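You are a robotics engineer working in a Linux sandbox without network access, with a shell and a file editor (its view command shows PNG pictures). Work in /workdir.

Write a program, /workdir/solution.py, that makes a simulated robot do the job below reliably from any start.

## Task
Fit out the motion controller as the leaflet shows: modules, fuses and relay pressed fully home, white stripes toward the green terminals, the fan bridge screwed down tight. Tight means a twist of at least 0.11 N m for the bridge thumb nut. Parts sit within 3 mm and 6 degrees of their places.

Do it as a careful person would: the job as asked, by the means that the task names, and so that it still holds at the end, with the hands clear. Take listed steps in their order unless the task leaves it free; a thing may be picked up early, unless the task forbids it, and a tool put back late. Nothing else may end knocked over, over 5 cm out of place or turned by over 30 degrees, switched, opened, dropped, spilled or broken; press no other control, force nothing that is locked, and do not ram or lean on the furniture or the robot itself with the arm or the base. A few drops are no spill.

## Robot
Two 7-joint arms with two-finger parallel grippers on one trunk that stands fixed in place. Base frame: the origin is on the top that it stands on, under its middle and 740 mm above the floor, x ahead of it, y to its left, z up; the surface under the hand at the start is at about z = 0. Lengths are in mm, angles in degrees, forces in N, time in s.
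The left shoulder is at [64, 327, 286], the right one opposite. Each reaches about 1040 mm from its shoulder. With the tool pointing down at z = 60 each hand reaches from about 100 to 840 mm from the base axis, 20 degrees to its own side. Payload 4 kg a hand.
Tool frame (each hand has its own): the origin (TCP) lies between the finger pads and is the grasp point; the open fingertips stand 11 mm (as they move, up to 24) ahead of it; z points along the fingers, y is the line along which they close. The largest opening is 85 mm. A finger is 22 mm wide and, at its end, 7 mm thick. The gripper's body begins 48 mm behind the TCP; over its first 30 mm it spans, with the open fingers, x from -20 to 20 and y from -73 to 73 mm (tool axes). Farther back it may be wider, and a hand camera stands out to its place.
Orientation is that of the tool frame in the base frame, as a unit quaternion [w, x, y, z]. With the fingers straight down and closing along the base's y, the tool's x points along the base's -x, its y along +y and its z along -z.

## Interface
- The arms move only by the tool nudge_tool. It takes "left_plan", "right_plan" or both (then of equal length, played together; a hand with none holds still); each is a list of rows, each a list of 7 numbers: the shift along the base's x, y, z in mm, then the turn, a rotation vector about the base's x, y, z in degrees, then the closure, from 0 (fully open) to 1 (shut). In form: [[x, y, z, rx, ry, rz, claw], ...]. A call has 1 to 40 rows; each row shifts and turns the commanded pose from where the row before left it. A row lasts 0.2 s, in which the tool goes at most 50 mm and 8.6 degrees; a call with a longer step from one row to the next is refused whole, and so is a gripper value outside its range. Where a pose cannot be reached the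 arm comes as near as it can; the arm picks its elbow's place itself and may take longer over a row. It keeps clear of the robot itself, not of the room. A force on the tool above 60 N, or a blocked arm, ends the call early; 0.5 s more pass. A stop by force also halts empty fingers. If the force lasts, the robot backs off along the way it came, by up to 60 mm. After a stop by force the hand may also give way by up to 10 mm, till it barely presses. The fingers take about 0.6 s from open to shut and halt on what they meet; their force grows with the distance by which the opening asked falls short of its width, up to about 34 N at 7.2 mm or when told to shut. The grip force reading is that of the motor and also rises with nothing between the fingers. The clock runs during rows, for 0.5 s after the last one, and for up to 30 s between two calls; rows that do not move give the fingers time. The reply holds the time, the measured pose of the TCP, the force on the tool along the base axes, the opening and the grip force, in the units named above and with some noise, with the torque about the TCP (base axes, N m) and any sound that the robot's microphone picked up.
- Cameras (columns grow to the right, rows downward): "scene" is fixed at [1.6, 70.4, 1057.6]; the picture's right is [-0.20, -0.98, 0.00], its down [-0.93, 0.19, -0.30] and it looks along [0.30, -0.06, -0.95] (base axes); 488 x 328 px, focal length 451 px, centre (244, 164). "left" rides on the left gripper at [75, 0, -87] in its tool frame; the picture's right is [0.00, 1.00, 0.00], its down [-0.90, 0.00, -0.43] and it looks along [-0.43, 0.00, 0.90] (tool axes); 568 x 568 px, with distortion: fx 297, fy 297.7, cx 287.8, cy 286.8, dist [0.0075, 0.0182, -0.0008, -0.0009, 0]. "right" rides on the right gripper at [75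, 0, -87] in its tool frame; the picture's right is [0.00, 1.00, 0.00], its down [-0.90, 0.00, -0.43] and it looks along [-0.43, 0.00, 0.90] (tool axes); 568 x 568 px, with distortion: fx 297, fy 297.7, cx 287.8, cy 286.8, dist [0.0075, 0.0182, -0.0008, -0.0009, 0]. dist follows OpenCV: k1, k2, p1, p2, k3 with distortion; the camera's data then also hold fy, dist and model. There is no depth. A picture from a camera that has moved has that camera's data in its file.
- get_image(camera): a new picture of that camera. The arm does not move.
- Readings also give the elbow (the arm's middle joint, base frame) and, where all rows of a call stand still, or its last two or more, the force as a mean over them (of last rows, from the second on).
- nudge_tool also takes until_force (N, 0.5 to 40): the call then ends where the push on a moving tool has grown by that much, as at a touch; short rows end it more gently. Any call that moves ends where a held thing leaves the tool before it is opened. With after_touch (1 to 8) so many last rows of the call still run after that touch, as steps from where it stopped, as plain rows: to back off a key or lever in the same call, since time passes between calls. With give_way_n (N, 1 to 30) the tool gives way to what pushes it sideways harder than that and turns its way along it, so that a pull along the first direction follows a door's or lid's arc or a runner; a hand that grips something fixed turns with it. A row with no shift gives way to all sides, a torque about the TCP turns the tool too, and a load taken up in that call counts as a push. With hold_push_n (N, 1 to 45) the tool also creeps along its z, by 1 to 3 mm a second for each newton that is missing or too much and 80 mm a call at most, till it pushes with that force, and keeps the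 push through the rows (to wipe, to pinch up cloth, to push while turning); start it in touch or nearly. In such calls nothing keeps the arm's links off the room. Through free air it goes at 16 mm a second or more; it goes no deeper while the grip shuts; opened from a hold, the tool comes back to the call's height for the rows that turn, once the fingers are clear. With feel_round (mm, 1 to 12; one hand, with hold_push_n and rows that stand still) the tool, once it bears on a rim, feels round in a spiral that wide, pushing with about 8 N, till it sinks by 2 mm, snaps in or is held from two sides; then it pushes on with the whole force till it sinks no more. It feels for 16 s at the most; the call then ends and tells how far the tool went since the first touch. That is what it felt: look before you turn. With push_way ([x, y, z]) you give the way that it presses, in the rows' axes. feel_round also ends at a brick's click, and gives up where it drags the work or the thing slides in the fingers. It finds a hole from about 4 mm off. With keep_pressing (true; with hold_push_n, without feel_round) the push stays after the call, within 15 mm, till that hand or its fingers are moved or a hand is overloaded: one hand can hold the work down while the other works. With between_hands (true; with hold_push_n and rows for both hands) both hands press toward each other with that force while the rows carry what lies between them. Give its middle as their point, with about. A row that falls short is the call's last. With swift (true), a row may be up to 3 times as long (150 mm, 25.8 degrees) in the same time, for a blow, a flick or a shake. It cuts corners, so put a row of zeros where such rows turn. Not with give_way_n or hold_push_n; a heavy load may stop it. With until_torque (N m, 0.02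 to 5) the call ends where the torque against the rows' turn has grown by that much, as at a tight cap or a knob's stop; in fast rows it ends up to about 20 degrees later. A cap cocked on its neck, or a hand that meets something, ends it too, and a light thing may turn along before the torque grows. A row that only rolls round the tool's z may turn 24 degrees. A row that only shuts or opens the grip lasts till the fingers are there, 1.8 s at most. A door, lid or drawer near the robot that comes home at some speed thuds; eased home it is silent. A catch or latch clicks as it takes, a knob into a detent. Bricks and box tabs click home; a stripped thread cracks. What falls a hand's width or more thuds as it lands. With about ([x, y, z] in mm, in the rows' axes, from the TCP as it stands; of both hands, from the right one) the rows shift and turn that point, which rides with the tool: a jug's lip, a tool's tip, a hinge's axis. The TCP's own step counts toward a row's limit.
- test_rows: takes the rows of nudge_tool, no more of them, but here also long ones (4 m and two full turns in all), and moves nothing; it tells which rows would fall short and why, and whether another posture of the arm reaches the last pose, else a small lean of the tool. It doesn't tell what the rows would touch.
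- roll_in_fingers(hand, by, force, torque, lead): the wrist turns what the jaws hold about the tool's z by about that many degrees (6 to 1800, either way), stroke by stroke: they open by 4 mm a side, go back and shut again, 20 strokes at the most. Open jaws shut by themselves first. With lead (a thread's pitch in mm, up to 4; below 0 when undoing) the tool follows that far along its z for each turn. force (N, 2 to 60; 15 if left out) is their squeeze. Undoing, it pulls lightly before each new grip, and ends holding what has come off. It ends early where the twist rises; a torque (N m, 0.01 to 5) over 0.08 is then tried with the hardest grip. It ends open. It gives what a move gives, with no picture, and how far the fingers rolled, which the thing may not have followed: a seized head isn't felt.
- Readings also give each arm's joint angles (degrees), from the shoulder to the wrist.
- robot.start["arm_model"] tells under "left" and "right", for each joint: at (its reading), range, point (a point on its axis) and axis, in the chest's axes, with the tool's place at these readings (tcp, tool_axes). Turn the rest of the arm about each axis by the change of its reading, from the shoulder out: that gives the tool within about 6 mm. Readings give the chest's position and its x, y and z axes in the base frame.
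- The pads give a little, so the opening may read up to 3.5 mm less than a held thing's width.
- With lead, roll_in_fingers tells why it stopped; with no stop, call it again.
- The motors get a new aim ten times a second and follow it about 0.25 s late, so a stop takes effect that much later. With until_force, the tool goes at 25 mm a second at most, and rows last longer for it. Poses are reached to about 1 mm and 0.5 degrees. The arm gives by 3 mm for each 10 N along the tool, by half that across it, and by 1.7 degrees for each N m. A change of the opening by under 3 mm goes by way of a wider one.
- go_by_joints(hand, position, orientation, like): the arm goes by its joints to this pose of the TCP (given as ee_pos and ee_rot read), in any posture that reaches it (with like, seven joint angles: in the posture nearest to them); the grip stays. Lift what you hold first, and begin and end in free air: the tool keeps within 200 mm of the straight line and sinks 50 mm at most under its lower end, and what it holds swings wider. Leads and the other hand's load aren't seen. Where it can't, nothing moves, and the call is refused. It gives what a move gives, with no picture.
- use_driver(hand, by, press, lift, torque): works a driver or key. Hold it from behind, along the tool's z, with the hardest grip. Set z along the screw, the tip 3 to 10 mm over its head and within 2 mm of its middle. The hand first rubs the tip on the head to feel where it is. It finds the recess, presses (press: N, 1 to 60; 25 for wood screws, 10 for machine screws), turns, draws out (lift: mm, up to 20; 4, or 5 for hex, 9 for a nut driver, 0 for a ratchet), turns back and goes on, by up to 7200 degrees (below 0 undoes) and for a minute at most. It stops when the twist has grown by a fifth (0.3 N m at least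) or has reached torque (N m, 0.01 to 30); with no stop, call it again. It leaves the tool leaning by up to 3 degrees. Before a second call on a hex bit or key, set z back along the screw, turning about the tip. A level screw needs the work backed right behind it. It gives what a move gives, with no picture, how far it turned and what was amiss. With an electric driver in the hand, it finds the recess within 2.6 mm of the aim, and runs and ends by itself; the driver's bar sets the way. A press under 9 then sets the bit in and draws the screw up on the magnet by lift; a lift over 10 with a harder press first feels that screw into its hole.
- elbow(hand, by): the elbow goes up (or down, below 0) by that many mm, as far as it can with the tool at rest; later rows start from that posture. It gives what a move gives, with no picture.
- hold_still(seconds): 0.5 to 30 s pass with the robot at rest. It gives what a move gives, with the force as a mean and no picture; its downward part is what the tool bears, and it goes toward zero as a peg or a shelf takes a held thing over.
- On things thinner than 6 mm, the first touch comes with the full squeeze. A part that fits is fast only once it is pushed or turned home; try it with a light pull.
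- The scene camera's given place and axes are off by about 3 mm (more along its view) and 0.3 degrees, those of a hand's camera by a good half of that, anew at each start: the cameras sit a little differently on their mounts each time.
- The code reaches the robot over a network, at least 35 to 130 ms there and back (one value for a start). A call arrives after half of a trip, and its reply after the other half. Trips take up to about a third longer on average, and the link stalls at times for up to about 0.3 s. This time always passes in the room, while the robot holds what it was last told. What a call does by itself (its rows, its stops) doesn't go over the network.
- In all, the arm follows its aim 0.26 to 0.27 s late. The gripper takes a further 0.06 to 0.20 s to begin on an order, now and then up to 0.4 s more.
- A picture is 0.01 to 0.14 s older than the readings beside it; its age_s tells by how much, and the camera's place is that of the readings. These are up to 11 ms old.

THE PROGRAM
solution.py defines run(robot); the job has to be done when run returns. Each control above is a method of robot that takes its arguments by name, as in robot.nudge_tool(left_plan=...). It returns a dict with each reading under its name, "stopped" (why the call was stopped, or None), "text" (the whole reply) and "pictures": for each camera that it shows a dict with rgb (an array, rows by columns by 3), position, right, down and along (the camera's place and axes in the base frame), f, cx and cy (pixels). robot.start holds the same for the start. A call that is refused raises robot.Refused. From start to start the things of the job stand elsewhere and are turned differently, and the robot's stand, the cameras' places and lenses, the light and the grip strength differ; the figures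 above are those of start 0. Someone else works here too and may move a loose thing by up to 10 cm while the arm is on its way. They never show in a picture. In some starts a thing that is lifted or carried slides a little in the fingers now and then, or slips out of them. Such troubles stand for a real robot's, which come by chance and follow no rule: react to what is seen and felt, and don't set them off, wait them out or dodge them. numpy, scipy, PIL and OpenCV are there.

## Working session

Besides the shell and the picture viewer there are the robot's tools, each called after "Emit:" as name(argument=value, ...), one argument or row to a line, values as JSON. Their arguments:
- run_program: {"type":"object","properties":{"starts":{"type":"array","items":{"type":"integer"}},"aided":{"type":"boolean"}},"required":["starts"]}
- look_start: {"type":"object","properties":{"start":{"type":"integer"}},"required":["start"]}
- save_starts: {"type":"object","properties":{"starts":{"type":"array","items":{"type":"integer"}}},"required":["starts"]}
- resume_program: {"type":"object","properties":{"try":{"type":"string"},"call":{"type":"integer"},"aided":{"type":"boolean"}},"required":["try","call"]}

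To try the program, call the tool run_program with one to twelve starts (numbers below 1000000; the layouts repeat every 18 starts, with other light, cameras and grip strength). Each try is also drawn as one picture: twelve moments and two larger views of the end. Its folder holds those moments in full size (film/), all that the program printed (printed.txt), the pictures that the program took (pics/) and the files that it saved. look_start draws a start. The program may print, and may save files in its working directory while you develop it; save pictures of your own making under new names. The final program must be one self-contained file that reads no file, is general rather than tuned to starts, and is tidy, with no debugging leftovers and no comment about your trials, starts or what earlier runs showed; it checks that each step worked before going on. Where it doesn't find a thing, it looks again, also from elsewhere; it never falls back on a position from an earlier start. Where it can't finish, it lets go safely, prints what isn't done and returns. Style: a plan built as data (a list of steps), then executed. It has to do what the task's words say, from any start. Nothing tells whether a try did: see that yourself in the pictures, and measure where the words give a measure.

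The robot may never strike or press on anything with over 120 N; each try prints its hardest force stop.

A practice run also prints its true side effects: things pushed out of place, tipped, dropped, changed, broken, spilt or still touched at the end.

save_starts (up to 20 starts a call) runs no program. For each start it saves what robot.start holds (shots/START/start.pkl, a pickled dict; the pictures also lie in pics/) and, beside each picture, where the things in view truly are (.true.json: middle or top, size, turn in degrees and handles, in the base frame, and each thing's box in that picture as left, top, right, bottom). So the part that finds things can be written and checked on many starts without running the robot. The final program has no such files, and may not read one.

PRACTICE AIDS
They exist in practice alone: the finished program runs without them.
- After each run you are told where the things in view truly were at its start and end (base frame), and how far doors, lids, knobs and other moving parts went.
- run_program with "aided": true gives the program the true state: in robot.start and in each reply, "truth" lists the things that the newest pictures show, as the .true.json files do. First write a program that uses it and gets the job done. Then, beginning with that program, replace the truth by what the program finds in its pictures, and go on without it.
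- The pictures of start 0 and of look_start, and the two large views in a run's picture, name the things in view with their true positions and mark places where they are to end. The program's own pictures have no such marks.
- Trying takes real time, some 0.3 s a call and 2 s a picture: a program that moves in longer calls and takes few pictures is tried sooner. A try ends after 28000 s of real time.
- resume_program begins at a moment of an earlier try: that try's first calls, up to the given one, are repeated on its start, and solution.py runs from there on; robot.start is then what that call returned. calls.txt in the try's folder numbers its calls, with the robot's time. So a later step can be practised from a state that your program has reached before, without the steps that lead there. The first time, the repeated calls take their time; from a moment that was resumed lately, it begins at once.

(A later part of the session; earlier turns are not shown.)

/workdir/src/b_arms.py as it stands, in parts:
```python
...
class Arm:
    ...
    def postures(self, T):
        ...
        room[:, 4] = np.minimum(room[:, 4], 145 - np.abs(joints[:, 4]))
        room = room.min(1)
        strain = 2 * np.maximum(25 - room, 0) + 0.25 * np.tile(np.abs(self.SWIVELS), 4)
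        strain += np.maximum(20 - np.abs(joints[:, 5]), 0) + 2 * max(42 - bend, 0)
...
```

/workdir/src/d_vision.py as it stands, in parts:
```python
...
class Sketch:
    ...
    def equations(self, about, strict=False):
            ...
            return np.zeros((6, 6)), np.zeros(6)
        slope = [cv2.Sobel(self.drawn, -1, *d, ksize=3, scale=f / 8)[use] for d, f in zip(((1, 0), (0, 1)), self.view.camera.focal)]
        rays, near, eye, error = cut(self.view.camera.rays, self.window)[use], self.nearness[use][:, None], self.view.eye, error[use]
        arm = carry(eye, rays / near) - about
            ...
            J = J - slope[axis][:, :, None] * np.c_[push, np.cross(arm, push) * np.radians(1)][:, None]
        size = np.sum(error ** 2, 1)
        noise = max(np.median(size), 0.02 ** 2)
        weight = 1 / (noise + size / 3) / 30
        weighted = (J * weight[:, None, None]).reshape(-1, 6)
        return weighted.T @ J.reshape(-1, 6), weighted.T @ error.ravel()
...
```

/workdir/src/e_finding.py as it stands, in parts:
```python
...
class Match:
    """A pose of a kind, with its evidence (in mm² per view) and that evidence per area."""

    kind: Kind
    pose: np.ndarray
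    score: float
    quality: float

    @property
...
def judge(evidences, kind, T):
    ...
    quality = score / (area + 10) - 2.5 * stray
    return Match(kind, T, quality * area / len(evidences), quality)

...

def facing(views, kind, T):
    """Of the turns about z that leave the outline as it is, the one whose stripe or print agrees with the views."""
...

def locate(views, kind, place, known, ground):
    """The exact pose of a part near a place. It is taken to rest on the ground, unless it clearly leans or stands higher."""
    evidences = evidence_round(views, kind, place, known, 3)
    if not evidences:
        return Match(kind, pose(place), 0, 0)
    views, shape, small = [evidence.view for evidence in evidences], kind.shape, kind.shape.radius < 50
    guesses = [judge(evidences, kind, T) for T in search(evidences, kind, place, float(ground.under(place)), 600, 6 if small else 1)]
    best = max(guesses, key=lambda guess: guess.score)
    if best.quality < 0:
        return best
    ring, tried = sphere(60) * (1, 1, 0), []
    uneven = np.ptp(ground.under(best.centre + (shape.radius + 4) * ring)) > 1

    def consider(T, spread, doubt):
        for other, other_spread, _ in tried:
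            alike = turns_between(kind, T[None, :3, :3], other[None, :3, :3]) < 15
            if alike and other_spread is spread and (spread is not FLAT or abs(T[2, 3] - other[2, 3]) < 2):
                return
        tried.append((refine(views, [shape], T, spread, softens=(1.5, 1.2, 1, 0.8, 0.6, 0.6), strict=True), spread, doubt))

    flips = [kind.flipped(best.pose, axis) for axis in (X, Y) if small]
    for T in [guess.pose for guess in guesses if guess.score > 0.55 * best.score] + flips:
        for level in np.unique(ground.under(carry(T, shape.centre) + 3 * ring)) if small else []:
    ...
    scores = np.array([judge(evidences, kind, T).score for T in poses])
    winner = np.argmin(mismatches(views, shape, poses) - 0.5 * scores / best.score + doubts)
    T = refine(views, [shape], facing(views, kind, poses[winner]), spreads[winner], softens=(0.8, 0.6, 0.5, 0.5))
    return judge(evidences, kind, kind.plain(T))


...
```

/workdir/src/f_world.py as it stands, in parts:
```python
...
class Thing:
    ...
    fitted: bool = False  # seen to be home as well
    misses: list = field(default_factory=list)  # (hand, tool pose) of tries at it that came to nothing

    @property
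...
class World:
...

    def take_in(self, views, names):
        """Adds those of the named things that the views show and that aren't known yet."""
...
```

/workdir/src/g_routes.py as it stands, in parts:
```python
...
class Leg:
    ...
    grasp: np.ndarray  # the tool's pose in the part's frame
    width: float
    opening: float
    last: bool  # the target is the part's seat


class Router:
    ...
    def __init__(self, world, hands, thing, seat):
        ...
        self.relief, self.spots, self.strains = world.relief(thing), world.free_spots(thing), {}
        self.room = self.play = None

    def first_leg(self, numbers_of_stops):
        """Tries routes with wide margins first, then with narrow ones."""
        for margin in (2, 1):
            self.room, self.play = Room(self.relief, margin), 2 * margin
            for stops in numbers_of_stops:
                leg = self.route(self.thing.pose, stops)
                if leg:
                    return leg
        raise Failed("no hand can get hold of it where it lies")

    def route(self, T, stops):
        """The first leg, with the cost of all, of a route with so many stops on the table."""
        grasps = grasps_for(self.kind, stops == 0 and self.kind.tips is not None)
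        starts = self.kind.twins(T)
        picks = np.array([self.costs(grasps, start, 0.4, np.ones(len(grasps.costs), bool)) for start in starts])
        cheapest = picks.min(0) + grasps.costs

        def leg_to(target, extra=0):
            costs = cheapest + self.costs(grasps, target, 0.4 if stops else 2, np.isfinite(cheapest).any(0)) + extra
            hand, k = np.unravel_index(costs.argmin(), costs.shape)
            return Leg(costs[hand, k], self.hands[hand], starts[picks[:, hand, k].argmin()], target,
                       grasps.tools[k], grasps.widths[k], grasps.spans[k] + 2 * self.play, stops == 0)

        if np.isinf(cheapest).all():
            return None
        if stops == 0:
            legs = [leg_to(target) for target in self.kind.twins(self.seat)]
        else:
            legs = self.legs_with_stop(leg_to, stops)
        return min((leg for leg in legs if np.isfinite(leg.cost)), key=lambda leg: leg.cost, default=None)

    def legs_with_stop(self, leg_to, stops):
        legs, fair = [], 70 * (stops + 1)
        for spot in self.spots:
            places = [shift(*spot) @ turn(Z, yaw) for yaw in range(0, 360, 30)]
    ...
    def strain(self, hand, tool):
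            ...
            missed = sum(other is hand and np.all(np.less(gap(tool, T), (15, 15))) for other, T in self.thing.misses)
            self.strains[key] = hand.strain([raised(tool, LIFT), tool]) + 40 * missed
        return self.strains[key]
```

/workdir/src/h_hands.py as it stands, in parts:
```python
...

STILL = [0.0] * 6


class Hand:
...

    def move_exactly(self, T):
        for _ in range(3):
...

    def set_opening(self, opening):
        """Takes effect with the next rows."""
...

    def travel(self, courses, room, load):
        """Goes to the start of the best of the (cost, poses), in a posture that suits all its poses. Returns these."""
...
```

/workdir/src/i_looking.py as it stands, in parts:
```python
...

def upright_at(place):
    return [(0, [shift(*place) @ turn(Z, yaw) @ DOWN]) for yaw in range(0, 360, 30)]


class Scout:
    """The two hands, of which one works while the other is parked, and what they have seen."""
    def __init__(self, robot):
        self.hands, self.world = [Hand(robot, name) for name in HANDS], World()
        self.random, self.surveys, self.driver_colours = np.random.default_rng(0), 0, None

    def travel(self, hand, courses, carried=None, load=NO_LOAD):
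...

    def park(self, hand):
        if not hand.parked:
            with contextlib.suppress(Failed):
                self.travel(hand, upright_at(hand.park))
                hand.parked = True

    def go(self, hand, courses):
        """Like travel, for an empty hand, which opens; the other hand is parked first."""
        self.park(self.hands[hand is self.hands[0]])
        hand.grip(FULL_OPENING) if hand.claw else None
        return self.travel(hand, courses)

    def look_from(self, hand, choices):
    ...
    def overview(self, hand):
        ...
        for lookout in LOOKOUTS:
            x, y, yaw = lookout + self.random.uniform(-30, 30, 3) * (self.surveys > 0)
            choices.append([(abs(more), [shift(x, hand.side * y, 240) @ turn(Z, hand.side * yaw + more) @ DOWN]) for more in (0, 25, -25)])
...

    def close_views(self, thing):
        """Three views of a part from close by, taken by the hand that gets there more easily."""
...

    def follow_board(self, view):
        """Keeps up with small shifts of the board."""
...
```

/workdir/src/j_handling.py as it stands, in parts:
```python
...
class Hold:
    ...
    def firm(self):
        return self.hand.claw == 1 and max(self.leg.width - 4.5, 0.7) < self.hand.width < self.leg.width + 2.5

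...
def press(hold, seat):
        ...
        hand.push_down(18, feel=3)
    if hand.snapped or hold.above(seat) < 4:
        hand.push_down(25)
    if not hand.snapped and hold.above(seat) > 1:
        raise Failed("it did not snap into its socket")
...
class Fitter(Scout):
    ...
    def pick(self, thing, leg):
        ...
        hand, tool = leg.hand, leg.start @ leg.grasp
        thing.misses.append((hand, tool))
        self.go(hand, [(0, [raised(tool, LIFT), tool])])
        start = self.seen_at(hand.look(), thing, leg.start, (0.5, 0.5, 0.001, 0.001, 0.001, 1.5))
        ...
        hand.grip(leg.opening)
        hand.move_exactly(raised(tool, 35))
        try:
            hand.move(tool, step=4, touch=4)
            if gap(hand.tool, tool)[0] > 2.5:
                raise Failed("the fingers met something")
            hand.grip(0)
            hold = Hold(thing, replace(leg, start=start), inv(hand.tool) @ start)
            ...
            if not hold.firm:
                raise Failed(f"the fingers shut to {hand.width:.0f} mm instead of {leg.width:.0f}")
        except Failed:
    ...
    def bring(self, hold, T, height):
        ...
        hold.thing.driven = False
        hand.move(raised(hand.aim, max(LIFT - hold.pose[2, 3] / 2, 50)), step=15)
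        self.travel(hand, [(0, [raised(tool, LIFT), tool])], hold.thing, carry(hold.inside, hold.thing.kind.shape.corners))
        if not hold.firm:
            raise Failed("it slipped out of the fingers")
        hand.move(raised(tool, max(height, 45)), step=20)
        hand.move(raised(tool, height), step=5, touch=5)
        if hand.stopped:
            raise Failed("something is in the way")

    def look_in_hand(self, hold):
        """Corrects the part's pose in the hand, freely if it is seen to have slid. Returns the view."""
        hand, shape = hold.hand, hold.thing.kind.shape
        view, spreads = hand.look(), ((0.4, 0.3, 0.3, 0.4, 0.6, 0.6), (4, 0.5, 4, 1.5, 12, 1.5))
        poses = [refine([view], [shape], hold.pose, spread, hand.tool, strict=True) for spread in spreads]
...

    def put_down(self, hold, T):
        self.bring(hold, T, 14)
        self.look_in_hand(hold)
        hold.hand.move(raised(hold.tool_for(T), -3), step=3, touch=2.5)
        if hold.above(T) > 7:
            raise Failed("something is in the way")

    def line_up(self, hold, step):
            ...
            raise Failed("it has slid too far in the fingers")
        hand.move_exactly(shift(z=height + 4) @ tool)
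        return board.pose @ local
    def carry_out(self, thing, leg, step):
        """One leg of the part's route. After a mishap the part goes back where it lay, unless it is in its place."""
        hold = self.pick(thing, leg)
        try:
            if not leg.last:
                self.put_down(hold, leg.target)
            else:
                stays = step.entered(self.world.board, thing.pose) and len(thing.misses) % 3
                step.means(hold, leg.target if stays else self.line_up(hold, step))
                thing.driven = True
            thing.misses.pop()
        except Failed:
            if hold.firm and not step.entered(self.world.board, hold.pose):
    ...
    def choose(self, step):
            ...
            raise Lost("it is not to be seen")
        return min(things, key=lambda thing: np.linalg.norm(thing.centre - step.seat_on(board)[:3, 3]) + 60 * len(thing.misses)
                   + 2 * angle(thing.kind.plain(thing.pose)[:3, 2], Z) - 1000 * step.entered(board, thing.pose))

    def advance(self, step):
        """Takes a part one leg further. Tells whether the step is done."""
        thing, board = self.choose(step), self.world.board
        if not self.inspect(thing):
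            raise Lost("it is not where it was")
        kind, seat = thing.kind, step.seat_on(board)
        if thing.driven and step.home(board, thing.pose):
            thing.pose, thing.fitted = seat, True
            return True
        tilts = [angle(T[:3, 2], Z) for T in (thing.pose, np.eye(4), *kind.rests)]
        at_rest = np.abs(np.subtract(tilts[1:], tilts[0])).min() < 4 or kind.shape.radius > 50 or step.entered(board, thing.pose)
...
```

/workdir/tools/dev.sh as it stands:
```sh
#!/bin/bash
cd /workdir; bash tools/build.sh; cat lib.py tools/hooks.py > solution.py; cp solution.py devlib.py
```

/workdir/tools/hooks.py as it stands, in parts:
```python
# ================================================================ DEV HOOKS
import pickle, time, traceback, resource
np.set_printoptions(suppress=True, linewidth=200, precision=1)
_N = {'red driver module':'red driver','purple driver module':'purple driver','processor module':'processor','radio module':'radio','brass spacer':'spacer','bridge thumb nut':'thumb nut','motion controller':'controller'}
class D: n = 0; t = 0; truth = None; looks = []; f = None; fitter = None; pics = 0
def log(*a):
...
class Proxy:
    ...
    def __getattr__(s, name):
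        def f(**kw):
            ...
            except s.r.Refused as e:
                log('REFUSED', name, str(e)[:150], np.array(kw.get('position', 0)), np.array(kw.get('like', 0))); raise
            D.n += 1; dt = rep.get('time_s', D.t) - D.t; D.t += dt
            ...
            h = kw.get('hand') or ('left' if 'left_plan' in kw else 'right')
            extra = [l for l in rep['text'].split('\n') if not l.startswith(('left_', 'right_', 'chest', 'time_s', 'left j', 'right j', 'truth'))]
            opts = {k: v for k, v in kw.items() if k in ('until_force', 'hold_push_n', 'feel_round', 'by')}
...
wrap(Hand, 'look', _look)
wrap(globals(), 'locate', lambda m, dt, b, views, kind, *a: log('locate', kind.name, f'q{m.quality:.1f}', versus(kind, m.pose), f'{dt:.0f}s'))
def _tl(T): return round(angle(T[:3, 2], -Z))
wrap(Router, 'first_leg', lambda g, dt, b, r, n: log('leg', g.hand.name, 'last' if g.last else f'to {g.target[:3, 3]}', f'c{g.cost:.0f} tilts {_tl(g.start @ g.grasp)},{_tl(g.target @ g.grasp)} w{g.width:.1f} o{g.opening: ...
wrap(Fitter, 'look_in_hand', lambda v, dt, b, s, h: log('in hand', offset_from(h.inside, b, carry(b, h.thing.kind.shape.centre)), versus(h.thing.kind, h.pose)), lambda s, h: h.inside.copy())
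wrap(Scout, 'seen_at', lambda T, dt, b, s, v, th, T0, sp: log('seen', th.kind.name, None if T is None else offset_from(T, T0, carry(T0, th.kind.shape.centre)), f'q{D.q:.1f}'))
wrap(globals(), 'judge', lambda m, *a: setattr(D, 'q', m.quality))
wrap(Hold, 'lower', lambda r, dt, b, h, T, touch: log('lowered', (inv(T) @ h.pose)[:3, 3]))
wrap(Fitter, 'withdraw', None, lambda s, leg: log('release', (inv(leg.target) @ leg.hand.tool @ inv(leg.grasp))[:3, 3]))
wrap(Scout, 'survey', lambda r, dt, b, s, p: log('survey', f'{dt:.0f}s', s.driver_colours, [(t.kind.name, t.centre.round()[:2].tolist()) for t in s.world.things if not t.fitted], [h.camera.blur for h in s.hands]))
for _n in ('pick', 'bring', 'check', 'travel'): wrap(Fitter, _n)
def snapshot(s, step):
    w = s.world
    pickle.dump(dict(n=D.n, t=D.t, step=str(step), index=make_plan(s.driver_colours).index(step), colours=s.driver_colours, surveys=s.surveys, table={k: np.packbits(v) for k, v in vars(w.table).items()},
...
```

```bash
cd /workdir && python - <<'EOF'
def edit(p,*pairs):
    s=open(p).read()
    for a,b in pairs:
        assert s.count(a)==1,(p,a,s.count(a))
        s=s.replace(a,b)
    open(p,'w').write(s)
edit('src/b_arms.py',
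('''        room = room.min(1)
''','''        links = self.shoulder + np.linspace(elbow, np.broadcast_to(line, elbow.shape), 5)
        apart = np.minimum(np.linalg.norm(links[..., :2], axis=2).min(0) - 110,
                           np.linalg.norm(links[-1, :, :2] - self.shoulder[:2] * (1, -1), axis=1) - 150)
        room = np.minimum(room.min(1), np.tile(apart / 3, 4))
'''))
edit('src/d_vision.py',
('''        slope = [cv2.Sobel(self.drawn, -1, *d, ksize=3, scale=f / 8)[use] for d, f in zip(((1, 0), (0, 1)), self.view.camera.focal)]
        rays, near''','''        noise = max(np.median(np.sum(error[use] ** 2, 1)), 0.02 ** 2)
        slope = [cv2.Sobel(self.drawn, -1, *d, ksize=3, scale=f / 8) for d, f in zip(((1, 0), (0, 1)), self.view.camera.focal)]
        use &= cv2.magnitude(*slope)[..., 1] + cv2.magnitude(*slope)[..., 0] > 0.3
        slope = [part[use] for part in slope]
        rays, near'''),
('''        size = np.sum(error ** 2, 1)
        noise = max(np.median(size), 0.02 ** 2)
        weight = 1 / (noise + size / 3) / 30
''','''        weight = 1 / (noise + np.sum(error ** 2, 1) / 3) / 30
'''),
('''        use &= cv2.magnitude(*slope)[..., 1] + cv2.magnitude(*slope)[..., 0] > 0.3
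''','''        use &= (np.abs(slope[0]) + np.abs(slope[1])) @ np.ones(3, np.float32) > 0.5
'''))
edit('src/e_finding.py',
('''    """A pose of a kind, with its evidence (in mm² per view) and that evidence per area."""

    kind: Kind
    pose: np.ndarray
    score: float
    quality: float
''','''    """A pose of a kind, with the mean evidence of its colours and the area (mm² per view) over which they are seen."""

    kind: Kind
    pose: np.ndarray
    quality: float
    area: float

    @property
    def score(self):
        return self.quality * self.area
'''),
("    return Match(kind, T, quality * area / len(evidences), quality)","    return Match(kind, T, quality, area / len(evidences))"),
('''def facing(views''','''def agreement(views, shape, T):
    """How well the edges of the drawn shape agree with those in the views, from 0 to 1."""
    sums = np.zeros(3)
    for sketch in (Sketch(view, shape, T, 0.8) for view in views):
        if sketch.window:
            sketch.colour(strict=True)
            mask = (sketch.free * (sketch.inside > 0.05))[..., None]
            seen, drawn = (np.dstack(np.gradient(np.sqrt(np.abs(image)), axis=(0, 1))) * mask for image in (sketch.image, sketch.drawn))
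            sums += np.sum(seen * drawn), np.sum(seen ** 2), np.sum(drawn ** 2)
    return sums[0] / (np.sqrt(sums[1] * sums[2]) + 1e-3)


def present(evidences, kind, T):
    """Whether the thing is seen at that pose: by its colours or, where it gleams or mirrors, by its edges."""
    quality = judge(evidences, kind, T).quality
    return quality > 0.9 or agreement([evidence.view for evidence in evidences], kind.shape, T) > 0.7 - 0.15 * quality


def facing(views'''),
('''def locate(views, kind, place, known, ground):
    """The exact pose of a part near a place. It is taken to rest on the ground, unless it clearly leans or stands higher."""
    evidences = evidence_round(views, kind, place, known, 3)
    if not evidences:
        return Match(kind, pose(place), 0, 0)
    views, shape, small = [evidence.view for evidence in evidences], kind.shape, kind.shape.radius < 50
''','''def locate(views, kind, believed, known, ground):
    """The exact pose of a part near the believed one, or None. It rests on the ground, unless it clearly leans or stands higher."""
    shape, small, place = kind.shape, kind.shape.radius < 50, carry(believed, kind.shape.centre)
    evidences = evidence_round(views, kind, place, known, 3)
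    if not evidences:
        return None
    views = [evidence.view for evidence in evidences]
'''),
('''    if best.quality < 0:
        return best
''',''),
('''    flips = [kind.flipped''','''    consider(kind.settled(believed, carry(believed, shape.corners)[:, 2].min()), LEVEL, 0.06 if uneven else 0.2)
    flips = [kind.flipped'''),
("if guess.score > 0.55 * best.score] + flips:","if guess.score >= best.score - 0.45 * worth] + flips + [believed]:"),
("    ring, tried = sphere(60) * (1, 1, 0), []\n","    worth, ring, tried = max(best.score, best.area, 1), sphere(60) * (1, 1, 0), []\n"),
("0.5 * scores / best.score + doubts","0.5 * scores / worth + doubts"),
('''    T = refine(views, [shape], facing(views, kind, poses[winner]), spreads[winner], softens=(0.8, 0.6, 0.5, 0.5))
    return judge(evidences, kind, kind.plain(T))
''','''    T = refine(views, [shape], poses[winner], spreads[winner], softens=(2, 1.5, 1, 0.8), strict=True)
    T = refine(views, [shape], facing(views, kind, T), spreads[winner], softens=(0.8, 0.6, 0.5, 0.5))
    return kind.plain(T) if present(evidences, kind, T) else None
'''),
('''            alike = turns_between(kind, T[None, :3, :3], other[None, :3, :3]) < 15
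            if alike and other_spread is spread and (spread is not FLAT or abs(T[2, 3] - other[2, 3]) < 2):
''','''            alike = turns_between(kind, T[None, :3, :3], other[None, :3, :3]) < 15
            near = np.abs(carry(T, shape.centre) - carry(other, shape.centre)) < (3, 3, 2 if spread is FLAT else 4)
            if alike and near.all() and other_spread is spread:
'''))
edit('src/f_world.py',
('''    misses: list = field(default_factory=list)  # (hand, tool pose) of tries at it that came to nothing
''','''    mishaps: int = 0  # since it was last put down as planned
    misses: list = field(default_factory=list)  # (hand, tool pose) at the ends of legs that came to nothing
'''),
('''    def take_in(self''','''    def blockers(self, but):
        """What may stand between a camera and that thing."""
        return [(thing.kind.shape, thing.pose) for thing in self.things if not (thing is but or thing.kind.flat)] + self.on_board()[:1]

    def beside(self, thing):
        return [other for other in self.loose if other is not thing and other.kind.shape.radius < 50
                and np.linalg.norm(other.centre - thing.centre) < 55]

    def take_in(self'''))
edit('src/g_routes.py',
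('''    width: float
    opening: float
    last: bool  # the target is the part's seat
''','''    widths: tuple  # the least and the most that the fingers may read when they hold it
    opening: float
    last: bool = False  # the target is the part's seat
'''),
('''        self.room = self.play = None

    def first_leg(self, numbers_of_stops):
        """Tries routes with wide margins first, then with narrow ones."""
        for margin in (2, 1):
            self.room, self.play = Room(self.relief, margin), 2 * margin
            for stops in numbers_of_stops:
                leg = self.route(self.thing.pose, stops)
                if leg:
                    return leg
        raise Failed("no hand can get hold of it where it lies")
''','''        self.room = self.play = None

    def first_leg(self, numbers_of_stops):
        """Tries routes with wide margins first, then with narrow ones; failing these, only gets the part into the open."""
        for way, margin in itertools.product((numbers_of_stops, (None,)), (2, 1)):
            self.room, self.play = Room(self.relief, margin), 2 * margin
            for stops in way:
                leg = self.fetch() if stops is None else self.route(self.thing.pose, stops)
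                if leg:
                    return leg
        return None

    def fetch(self):
        """A leg to a free spot with any pinch from above that fits, however the part turns between the fingers."""
        T, pinches = self.thing.pose, []
        points, middle = carry(T, self.kind.shape.corners), carry(T, self.kind.balance_point)
        low, high = points[:, 2].min(), points[:, 2].max()
        levels = np.arange(low + 0.8, high - 2, max(1, (high - low) / 5))
        for yaw, lean, offset, level in itertools.product(range(0, 360, 15), (0, -15, 15), (0, -5, 5, -10, 10), levels):
            frame = shift(*middle[:2], level) @ turn(Z, yaw) @ turn(Y, lean) @ DOWN
            sides = carry(inv(frame), points)[:, 1]
            width = np.ptp(sides)
            tool = frame @ shift(offset, sides.min() + width / 2, -tip_reach(width))
            if width < FULL_OPENING - 10 and np.isfinite(self.room.cost(tool, width)):
                cost = self.room.cost(tool, width + 2 * self.play) + abs(offset) + 0.15 * abs(lean) + width + 2 * level
                pinches += [(cost, tool, width)] * bool(np.isfinite(cost))
        legs = [Leg(cost + self.strain(hand, tool), hand, T, T, inv(T) @ tool, (1, width + 2.5), width + 2 * self.play)
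                for cost, tool, width in sorted(pinches, key=lambda pinch: pinch[0])[:80] for hand in self.hands]
        for leg in sorted((leg for leg in legs if np.isfinite(leg.cost)), key=lambda leg: leg.cost)[:10]:
            for spot, yaw in itertools.product(self.spots, (0, 45, -45, 90, -90)):
                leg.target = self.kind.stood(turn(Z, yaw) @ T, spot)
                tool = leg.target @ leg.grasp
                if self.room.cost(tool, leg.opening) + self.strain(leg.hand, tool) < 50:
                    return leg
        return None
'''),
('''                       grasps.tools[k], grasps.widths[k], grasps.spans[k] + 2 * self.play, stops == 0)''',
'''                       grasps.tools[k], (max(grasps.widths[k] - 4.5, 0.7), grasps.widths[k] + 2.5),
                       grasps.spans[k] + 2 * self.play, stops == 0)'''),
("hand.strain([raised(tool, LIFT), tool]) + 40 * missed","hand.strain([raised(tool, LIFT), tool]) + 25 * missed + 3 * hand.parked"))
s=open('src/h_hands.py').read()
a=s.index('    def move_exactly');b=s.index('    def set_opening');s=s[:a]+s[b:]
a=s.index('    def travel(')
s=s[:a]+'''    def clear_between(self, start, end, room, load):
        """Whether the hand stays clear of things, and near to the straight line, as its joints turn from start to end."""
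        path = [self.arm.forward(joints)[0] for joints in np.linspace(start, end, 20)]
        places = np.array(path)[:, :3, 3]
        stray = np.linalg.norm(places[:, None] - np.linspace(places[0], places[-1]), axis=2).min(1).max()
        if stray > 190 or places[:, 2].min() < places[[0, -1], 2].min() - 45:
            return False
        least = min(20, room.headroom(path[0], load) - 3, room.headroom(path[-1], load) - 3)
        return all(room.headroom(T, load) > least for T in path)

    def turn_joints(self, T, posture):
        """Goes to a pose by the joints; tells whether the robot took the order."""
        x, y, z, w = Rotation.from_matrix(T[:3, :3]).as_quat()
        try:
            self.call(self.robot.go_by_joints, T, hand=self.name, position=T[:3, 3].tolist(), orientation=[w, x, y, z],
                      like=posture.tolist())
        except self.robot.Refused:
            return False
        self.parked = False
        return True

    def detour(self, postures, room, load):
        """Goes to some posture from which the way to one of these is clear."""
        for spread in np.linspace(0.3, 1.5, 50):
            for posture in postures:
                via = (self.joints + posture) / 2 + RANDOM.normal(0, spread, 7) * (20, 20, 10, 20, 10, 10, 10)
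                T = self.arm.forward(via)[0]
                fit = np.all(np.abs(via) < self.arm.limits[:, 1] - 10) and room.headroom(T, load) > 50 and self.strain([T]) < 60
                if fit and all(self.clear_between(*ends, room, load) for ends in ((self.joints, via), (via, posture))):
                    if self.turn_joints(T, via):
                        return

    def travel(self, courses, room, load):
        """Goes to the start of the best of the (cost, poses), in a posture that suits all its poses. Returns these."""
        lack = 45 - room.headroom(self.aim, load)
        if lack > 3:
            self.move(shift(z=min(lack, 100)) @ self.aim)
        ways = []
        for cost, course in courses:
            postures, strains = self.arm.course(course)
            costs = cost + strains + 0.15 * np.abs(postures - self.joints).max(1)
            ways += [(costs[k], postures[k], course) for k in np.argsort(costs)[:10] if np.isfinite(costs[k])]
        ways = sorted(ways, key=lambda way: way[0])[:30]
        for detours in range(3):
            if detours:
                self.detour([posture for _, posture, _ in ways[:8:2]], room, load)
            for _, posture, course in ways:
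                if self.clear_between(self.joints, posture, room, load) and self.turn_joints(course[0], posture):
                    return course
        raise Failed("the arm found no way there")
'''
s=s.replace("STILL = [0.0] * 6\n","STILL = [0.0] * 6\nRANDOM = np.random.default_rng(0)\n")
open('src/h_hands.py','w').write(s)
s=open('src/i_looking.py').read()
a=s.index('    def travel(');b=s.index('    def park(');s=s[:a]+s[b:]
a=s.index('    def close_views(');s=s[:a]+'''    def views_of(self, thing, distance):
        """Three views of where a part should be, by the hand that gets there more easily; after a mishap from other sides."""
        room, place, choices = Room(self.world.relief()), thing.centre, {hand: [] for hand in self.hands}
        sights = CLOSE_SIGHTS * distance
        for hand, lean, yaw in itertools.product(self.hands, (0, 20, -20), range(0, 360, 30)):
            outward = unit((place - hand.arm.shoulder) * (1, 1, 0))
            frame = shift(*place) @ turn(np.cross(Z, outward), lean) @ turn(Z, yaw) @ DOWN
            way = [frame @ shift(*-point) for ends in zip(sights, sights[1:]) for point in np.linspace(*ends, 6)]
            lack = max(22 - min(room.headroom(T) for T in way), 0)
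            cost = abs(lean) + 0.7 * lack + RANDOM.uniform(0, 30) * bool(thing.mishaps)
            choices[hand] += [(cost, [shift(z=lack) @ frame @ shift(*-sight) for sight in sights])] * bool(lack < 200)
        ease = {hand: min((cost + hand.strain(poses) for cost, poses in choices[hand]), default=np.inf) for hand in self.hands}
        hand, views = min(self.hands, key=lambda hand: ease[hand] + 12 * hand.parked), []
        for T in self.go(hand, choices[hand]):
            if views:
                hand.move(T)
            views.append(hand.look())
        return views

    def relocate(self, views, thing):
        """Corrects a part's pose; tells whether the views show it."""
        world = self.world
        T = locate([view.behind(world.blockers(thing)) for view in views], thing.kind, thing.pose, world.shapes(thing), world.ground())
        thing.pose = thing.pose if T is None else T
        return T is not None

    def inspect(self, thing):
        """Finds the exact pose of a part, and of those beside it. If it isn't there, it looks round from higher up."""
        world, close = self.world, 1.8 if thing.kind.shape.radius > 50 else 1
        for _ in range(3):
            views = self.views_of(thing, close)
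            if self.relocate(views, thing):
                for other in world.beside(thing):
                    self.relocate(views, other)
                return
            thing.mishaps += 1
            views += self.views_of(thing, 2.3)
            nearby = find(views, [thing.kind], world.shapes(thing), world.chance())
            if not nearby:
                break
            thing.pose = nearby[0].pose
        raise Lost("it is not where it was")

    def seen_at(self, view, thing, T, spread):
        """The pose of a thing that should be at T, or None if the view doesn't show it there."""
        kind = thing.kind
        view = view.behind(self.world.on_board() if kind.flat else self.world.blockers(thing))
        T = refine([view], MARKS if kind.flat else [kind.shape], T, spread, softens=(2, 1.2, 1.2, 0.6, 0.6))
        evidences = evidence_round([view], kind, carry(T, kind.shape.centre), [] if kind.flat else self.world.shapes(thing))
        return T if evidences and present(evidences, kind, T) else None

'''+s[s.index('    def follow_board('):]
open('src/i_looking.py','w').write(s)
edit('src/i_looking.py',
("        self.random, self.surveys, self.driver_colours = np.random.default_rng(0), 0, None\n","        self.surveys, self.driver_colours = 0, None\n"),
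("self.random.uniform(-30","RANDOM.uniform(-30"),
('''

def upright_at(place):
    return [(0, [shift(*place) @ turn(Z, yaw) @ DOWN]) for yaw in range(0, 360, 30)]
''',''),
('''                self.travel(hand, upright_at(hand.park))
''','''                courses = [(0, [shift(*hand.park) @ turn(Z, yaw) @ DOWN]) for yaw in range(0, 360, 30)]
                hand.travel(courses, Room(self.world.relief()), NO_LOAD)
'''),
('''        """Like travel, for an empty hand, which opens; the other hand is parked first."""''','''        """Parks the other hand, opens this one and takes it to the start of the best of the (cost, poses). Returns these."""'''),
('''        hand.grip(FULL_OPENING) if hand.claw else None
        return self.travel(hand, courses)
''','''        if hand.claw:
            hand.grip(FULL_OPENING)
        return hand.travel(courses, Room(self.world.relief()), NO_LOAD)
'''))
edit('src/j_handling.py',
("max(self.leg.width - 4.5, 0.7) < self.hand.width < self.leg.width + 2.5","self.leg.widths[0] < self.hand.width < self.leg.widths[1]"),
('''    if hand.snapped or hold.above(seat) < 4:
        hand.push_down(25)
''','''    if hold.above(seat) < 4:
        hand.push_down(14, [STILL] * 4)
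    if not hand.snapped and hold.above(seat) < 4:
        hand.push_down(28)
'''),
('''        thing.misses.append((hand, tool))
''',''),
('''        hand.move_exactly(raised(tool, 35))
        try:
            hand.move(tool, step=4, touch=4)
            if gap(hand.tool, tool)[0] > 2.5:
                raise Failed("the fingers met something")
''','''        hand.move(raised(tool, 35))
        try:
            hand.move(tool, step=4, touch=4)
            if gap(hand.tool, tool)[0] > (2 if hand.stopped else 4):
                raise Failed("the fingers met something" if hand.stopped else "the arm fell short of it")
'''),
('''f"the fingers shut to {hand.width:.0f} mm instead of {leg.width:.0f}"''','''f"the fingers shut to {hand.width:.0f} mm, which doesn't fit the part"'''),
('''        hand.move(raised(hand.aim, max(LIFT - hold.pose[2, 3] / 2, 50)), step=15)
        self.travel(hand, [(0, [raised(tool, LIFT), tool])], hold.thing, carry(hold.inside, hold.thing.kind.shape.corners))
''','''        hand.move(raised(hand.aim, 10), step=5, touch=5)
        if hand.stopped:
            raise Failed("it is stuck")
        hand.move(raised(hand.aim, 70), step=20)
        load = carry(hold.inside, hold.thing.kind.shape.corners)
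        hand.travel([(0, [raised(tool, LIFT), tool])], Room(self.world.relief(hold.thing)), load)
'''),
('''        hand.move(raised(tool, max(height, 45)), step=20)
        hand.move(raised(tool, height), step=5, touch=5)
        if hand.stopped:
            raise Failed("something is in the way")
''','''        hand.move(raised(tool, max(height, 45)), step=20)
        if height < 45:
            hand.move(raised(tool, height), step=5, touch=5)
        if hand.stopped and gap(hand.tool, tool)[0] > 7:
            raise Failed("something is in the way")
'''),
("(4, 0.5, 4, 1.5, 12, 1.5)","(4, 0.4, 4, 0.6, 1.5, 0.8)"),
('''    def put_down(self, hold, T):
        self.bring(hold, T, 14)
        self.look_in_hand(hold)
        hold.hand.move(raised(hold.tool_for(T), -3), step=3, touch=2.5)
        if hold.above(T) > 7:
            raise Failed("something is in the way")
''','''    def put_down(self, hold, T):
        self.bring(hold, T, 8)
        hold.hand.move(raised(hold.tool_for(T), -3), step=3, touch=2.5)
'''),
("        hand.move_exactly(shift(z=height + 4) @ tool)","        hand.move(shift(z=height + 4) @ tool)"),
('''        hold = self.pick(thing, leg)
        try:
            if not leg.last:
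                self.put_down(hold, leg.target)
            else:
                stays = step.entered(self.world.board, thing.pose) and len(thing.misses) % 3
                step.means(hold, leg.target if stays else self.line_up(hold, step))
                thing.driven = True
            thing.misses.pop()
''','''        hold = self.pick(thing, leg)
        try:
            if leg.last:
                step.means(hold, leg.target if step.entered(self.world.board, thing.pose) else self.line_up(hold, step))
                thing.driven = True
            else:
                self.put_down(hold, leg.target)
                thing.mishaps = 0
'''),
("60 * len(thing.misses)","60 * thing.mishaps"),
('''        if not self.inspect(thing):
            raise Lost("it is not where it was")
''','''        self.inspect(thing)
'''))
s=open('src/j_handling.py').read()
a=s.index('        tilts = [angle(T[:3, 2], Z) for T in (thing.pose')
s=s[:a]+'''        thing, leg = self.next_leg(thing, step)
        try:
            self.carry_out(thing, leg, step)
        except Failed:
            thing.mishaps += 1
            thing.misses += [(leg.hand, T @ leg.grasp) for T in (leg.start, leg.target)]
            raise
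        if leg.last:
            self.check(leg.hand, thing, step)
        return leg.last
'''
s=s.replace('''    def advance(self, step):''','''    def next_leg(self, thing, step):
        """The part to move next, and how: the one for the step or, if no hand can get at it, one beside it."""
        world, kind = self.world, thing.kind
        tilts = np.array([angle(T[:3, 2], Z) for T in (np.eye(4), *kind.rests)]) - angle(thing.pose[:3, 2], Z)
        if step.entered(world.board, thing.pose):
            stops = (0,)
        elif np.abs(tilts).min() < 4 or kind.shape.radius > 50:
            stops = (0, 1, 2, 3) if thing.mishaps < 4 else ()
        else:
            stops = (1, 0, 2, 3) if thing.mishaps < 4 else ()
        for part in (thing, *world.beside(thing)):
            leg = Router(world, self.hands, part, step.seat_on(world.board)).first_leg(stops if part is thing else ())
            if leg:
                return part, leg
        thing.mishaps += 1
        raise Failed("no hand can get hold of it where it lies")

    def advance(self, step):''').replace('''        kind, seat = thing.kind, step.seat_on(board)
        if thing.driven and step.home(board, thing.pose):
            thing.pose, thing.fitted = seat, True''','''        if thing.driven and step.home(board, thing.pose):
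            thing.pose, thing.fitted = step.seat_on(board), True''')
open('src/j_handling.py','w').write(s)
edit('tools/hooks.py',
("""lambda m, dt, b, views, kind, *a: log('locate', kind.name, f'q{m.quality:.1f}', versus(kind, m.pose), f'{dt:.0f}s'))""","""lambda T, dt, b, views, kind, T0, *a: log('locate', kind.name, f'q{D.q:.1f} a{D.a:.2f}', 'NONE near ' + versus(kind, T0) if T is None else versus(kind, T), f'{dt:.0f}s'))
wrap(globals(), 'agreement', lambda m, *a: setattr(D, 'a', m))
wrap(globals(), 'present', None, lambda *a: setattr(D, 'a', 0))"""),
("lambda g, dt, b, r, n: log('leg', g.hand.name,","lambda g, dt, b, r, n: log('NO LEG') if g is None else log('leg', g.hand.name,"),
("w{g.width:.1f} o","w{g.widths[0]:.0f}-{g.widths[1]:.0f} o"),
("f'q{D.q:.1f}'))\nwrap(globals(), 'judge'","f'q{D.q:.1f} a{D.a:.2f}'))\nwrap(globals(), 'judge'"),
("for _n in ('pick', 'bring', 'check', 'travel'): wrap(Fitter, _n)","wrap(Hand, 'detour', lambda r, dt, b, h, *a: log('detour', h.joints, f'{dt:.0f}s'))"),
("(t.kind.name, t.pose, t.driven, t.fitted, [","(t.kind.name, t.pose, t.driven, t.fitted, t.mishaps, ["),
("[Thing(KINDS[n], T, d, f, [(hs[h], P) for h, P in m]) for n, T, d, f, m in S['things']]","[Thing(KINDS[n], T, d, f, *k, misses=[(hs[h], P) for h, P in m]) for n, T, d, f, *k, m in S['things']]"),
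("np.array(kw.get('like', 0))); raise","np.array(kw.get('like', 0)), 'from', D.joints.get(kw.get('hand'))); raise"),
("fitter = None; pics = 0","joints = {}; a = q = 0; t0 = time.time(); limit = LIMIT_MIN * 60"),
("            extra = [l for l","            D.joints[h] = np.array(rep[h + '_joint angles'])\n            extra = [l[:70] for l"),
("def snapshot(s, step):\n","class Timeout(Exception): pass\ndef snapshot(s, step):\n"),
("'MB')\n","'MB')\n    if time.time() - D.t0 > D.limit: raise Timeout\n"),
("wrap(Scout, 'survey', lambda r, dt, b, s, p: log(","def _late(*a):\n    if time.time() - D.t0 > D.limit: raise Timeout\nwrap(Scout, 'survey', None, _late)\nwrap(Scout, 'survey', lambda r, dt, b, s, p: log("),
("    except Exception: log(","    except Timeout: print('dev time limit')\n    except Exception: log("),
("import pickle, time","LIMIT_MIN = 62\nimport pickle, time"))
EOF
bash tools/dev.sh
cat > tmp/t31.py <<'EOF'
import sys,time;sys.path.insert(0,'tools')
from data import *
import data
N={'red driver module':'red driver','purple driver module':'purple driver','processor module':'processor','radio module':'radio','brass spacer':'spacer','bridge thumb nut':'thumb nut','motion controller':'controller'}
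tt=[]
for s in map(int,sys.argv[1:]):
    truth,V,B=calibrated(s);allf=[(KINDS[n],T) for n,T in pickle.load(open(f'tmp/found{s}.pkl','rb'))];ex=[(KINDS[n],T) for n,T in pickle.load(open(f'tmp/exact{s}.pkl','rb'))]
    W=World();W.things=[Thing(k,T) for k,T in ex if k.flat]+[Thing(k,T) for k,T in allf if not k.flat];out=[]
    for t in truth:
        vs=[v for v in V if v.tag==t['name']+'|%d,%d'%tuple(t['centre'][:2])]
        if not vs: continue
        k=KINDS[N.get(t['name'],t['name'])];c=np.array(t['centre'])
        me=min([f for f in W.things if f.kind is k],key=lambda f:np.linalg.norm(f.centre-c))
        t0=time.time();T=locate([v.behind(W.blockers(me)) for v in vs],k,me.pose,W.shapes(me),W.ground());tt.append(time.time()-t0)
        if T is None: out.append(f'{k.name} NONE');continue
        d=carry(T,k.shape.centre)-c;tilt=angle(T[:3,2],Z);yaw=np.degrees(np.arctan2(T[1,0],T[0,0]));per=360/k.symmetry
        dy=(yaw-t['yaw']+per/2)%per-per/2 if k.symmetry<12 and t['tilt']<10 else 0
        dt=tilt-t['tilt'] if k.name!='spacer' else min(tilt,180-tilt)-t['tilt']
        if np.linalg.norm(d)>1.5 or abs(dt)>2.5 or abs(dy)>2.5: out.append(f"{k.name} T{t['tilt']} {d.round(1)} dt{dt:.0f} dy{dy:.0f}")
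    print(s,'; '.join(out),flush=True);data._c.clear()
print('time',np.mean(tt),np.max(tt))
EOF
export OMP_NUM_THREADS=1; (python tmp/t31.py 0 2 3 4 5 6 > tmp/a.txt 2>&1 & python tmp/t31.py 9 10 12 13 16 17 > tmp/b.txt 2>&1; wait); cat tmp/a.txt tmp/b.txt
```

```text
0 
2 relay T90 [ 3.5 -3.5 -0.1] dt-0 dy0
3 relay T60 [ 0.3  0.1 -0.6] dt3 dy0
4 
5 
6 
time 2.5137261231740315 7.101060390472412
9 
10 fan bridge T12 [ 0.5  0.2 -1.1] dt5 dy0
12 
13 fan bridge T6 [-0.2  0.3 -1.5] dt0 dy1
16 
17 yellow fuse T87 [-0.9  1.2 -0.5] dt0 dy0
time 2.619775715199384 8.137774229049683
```

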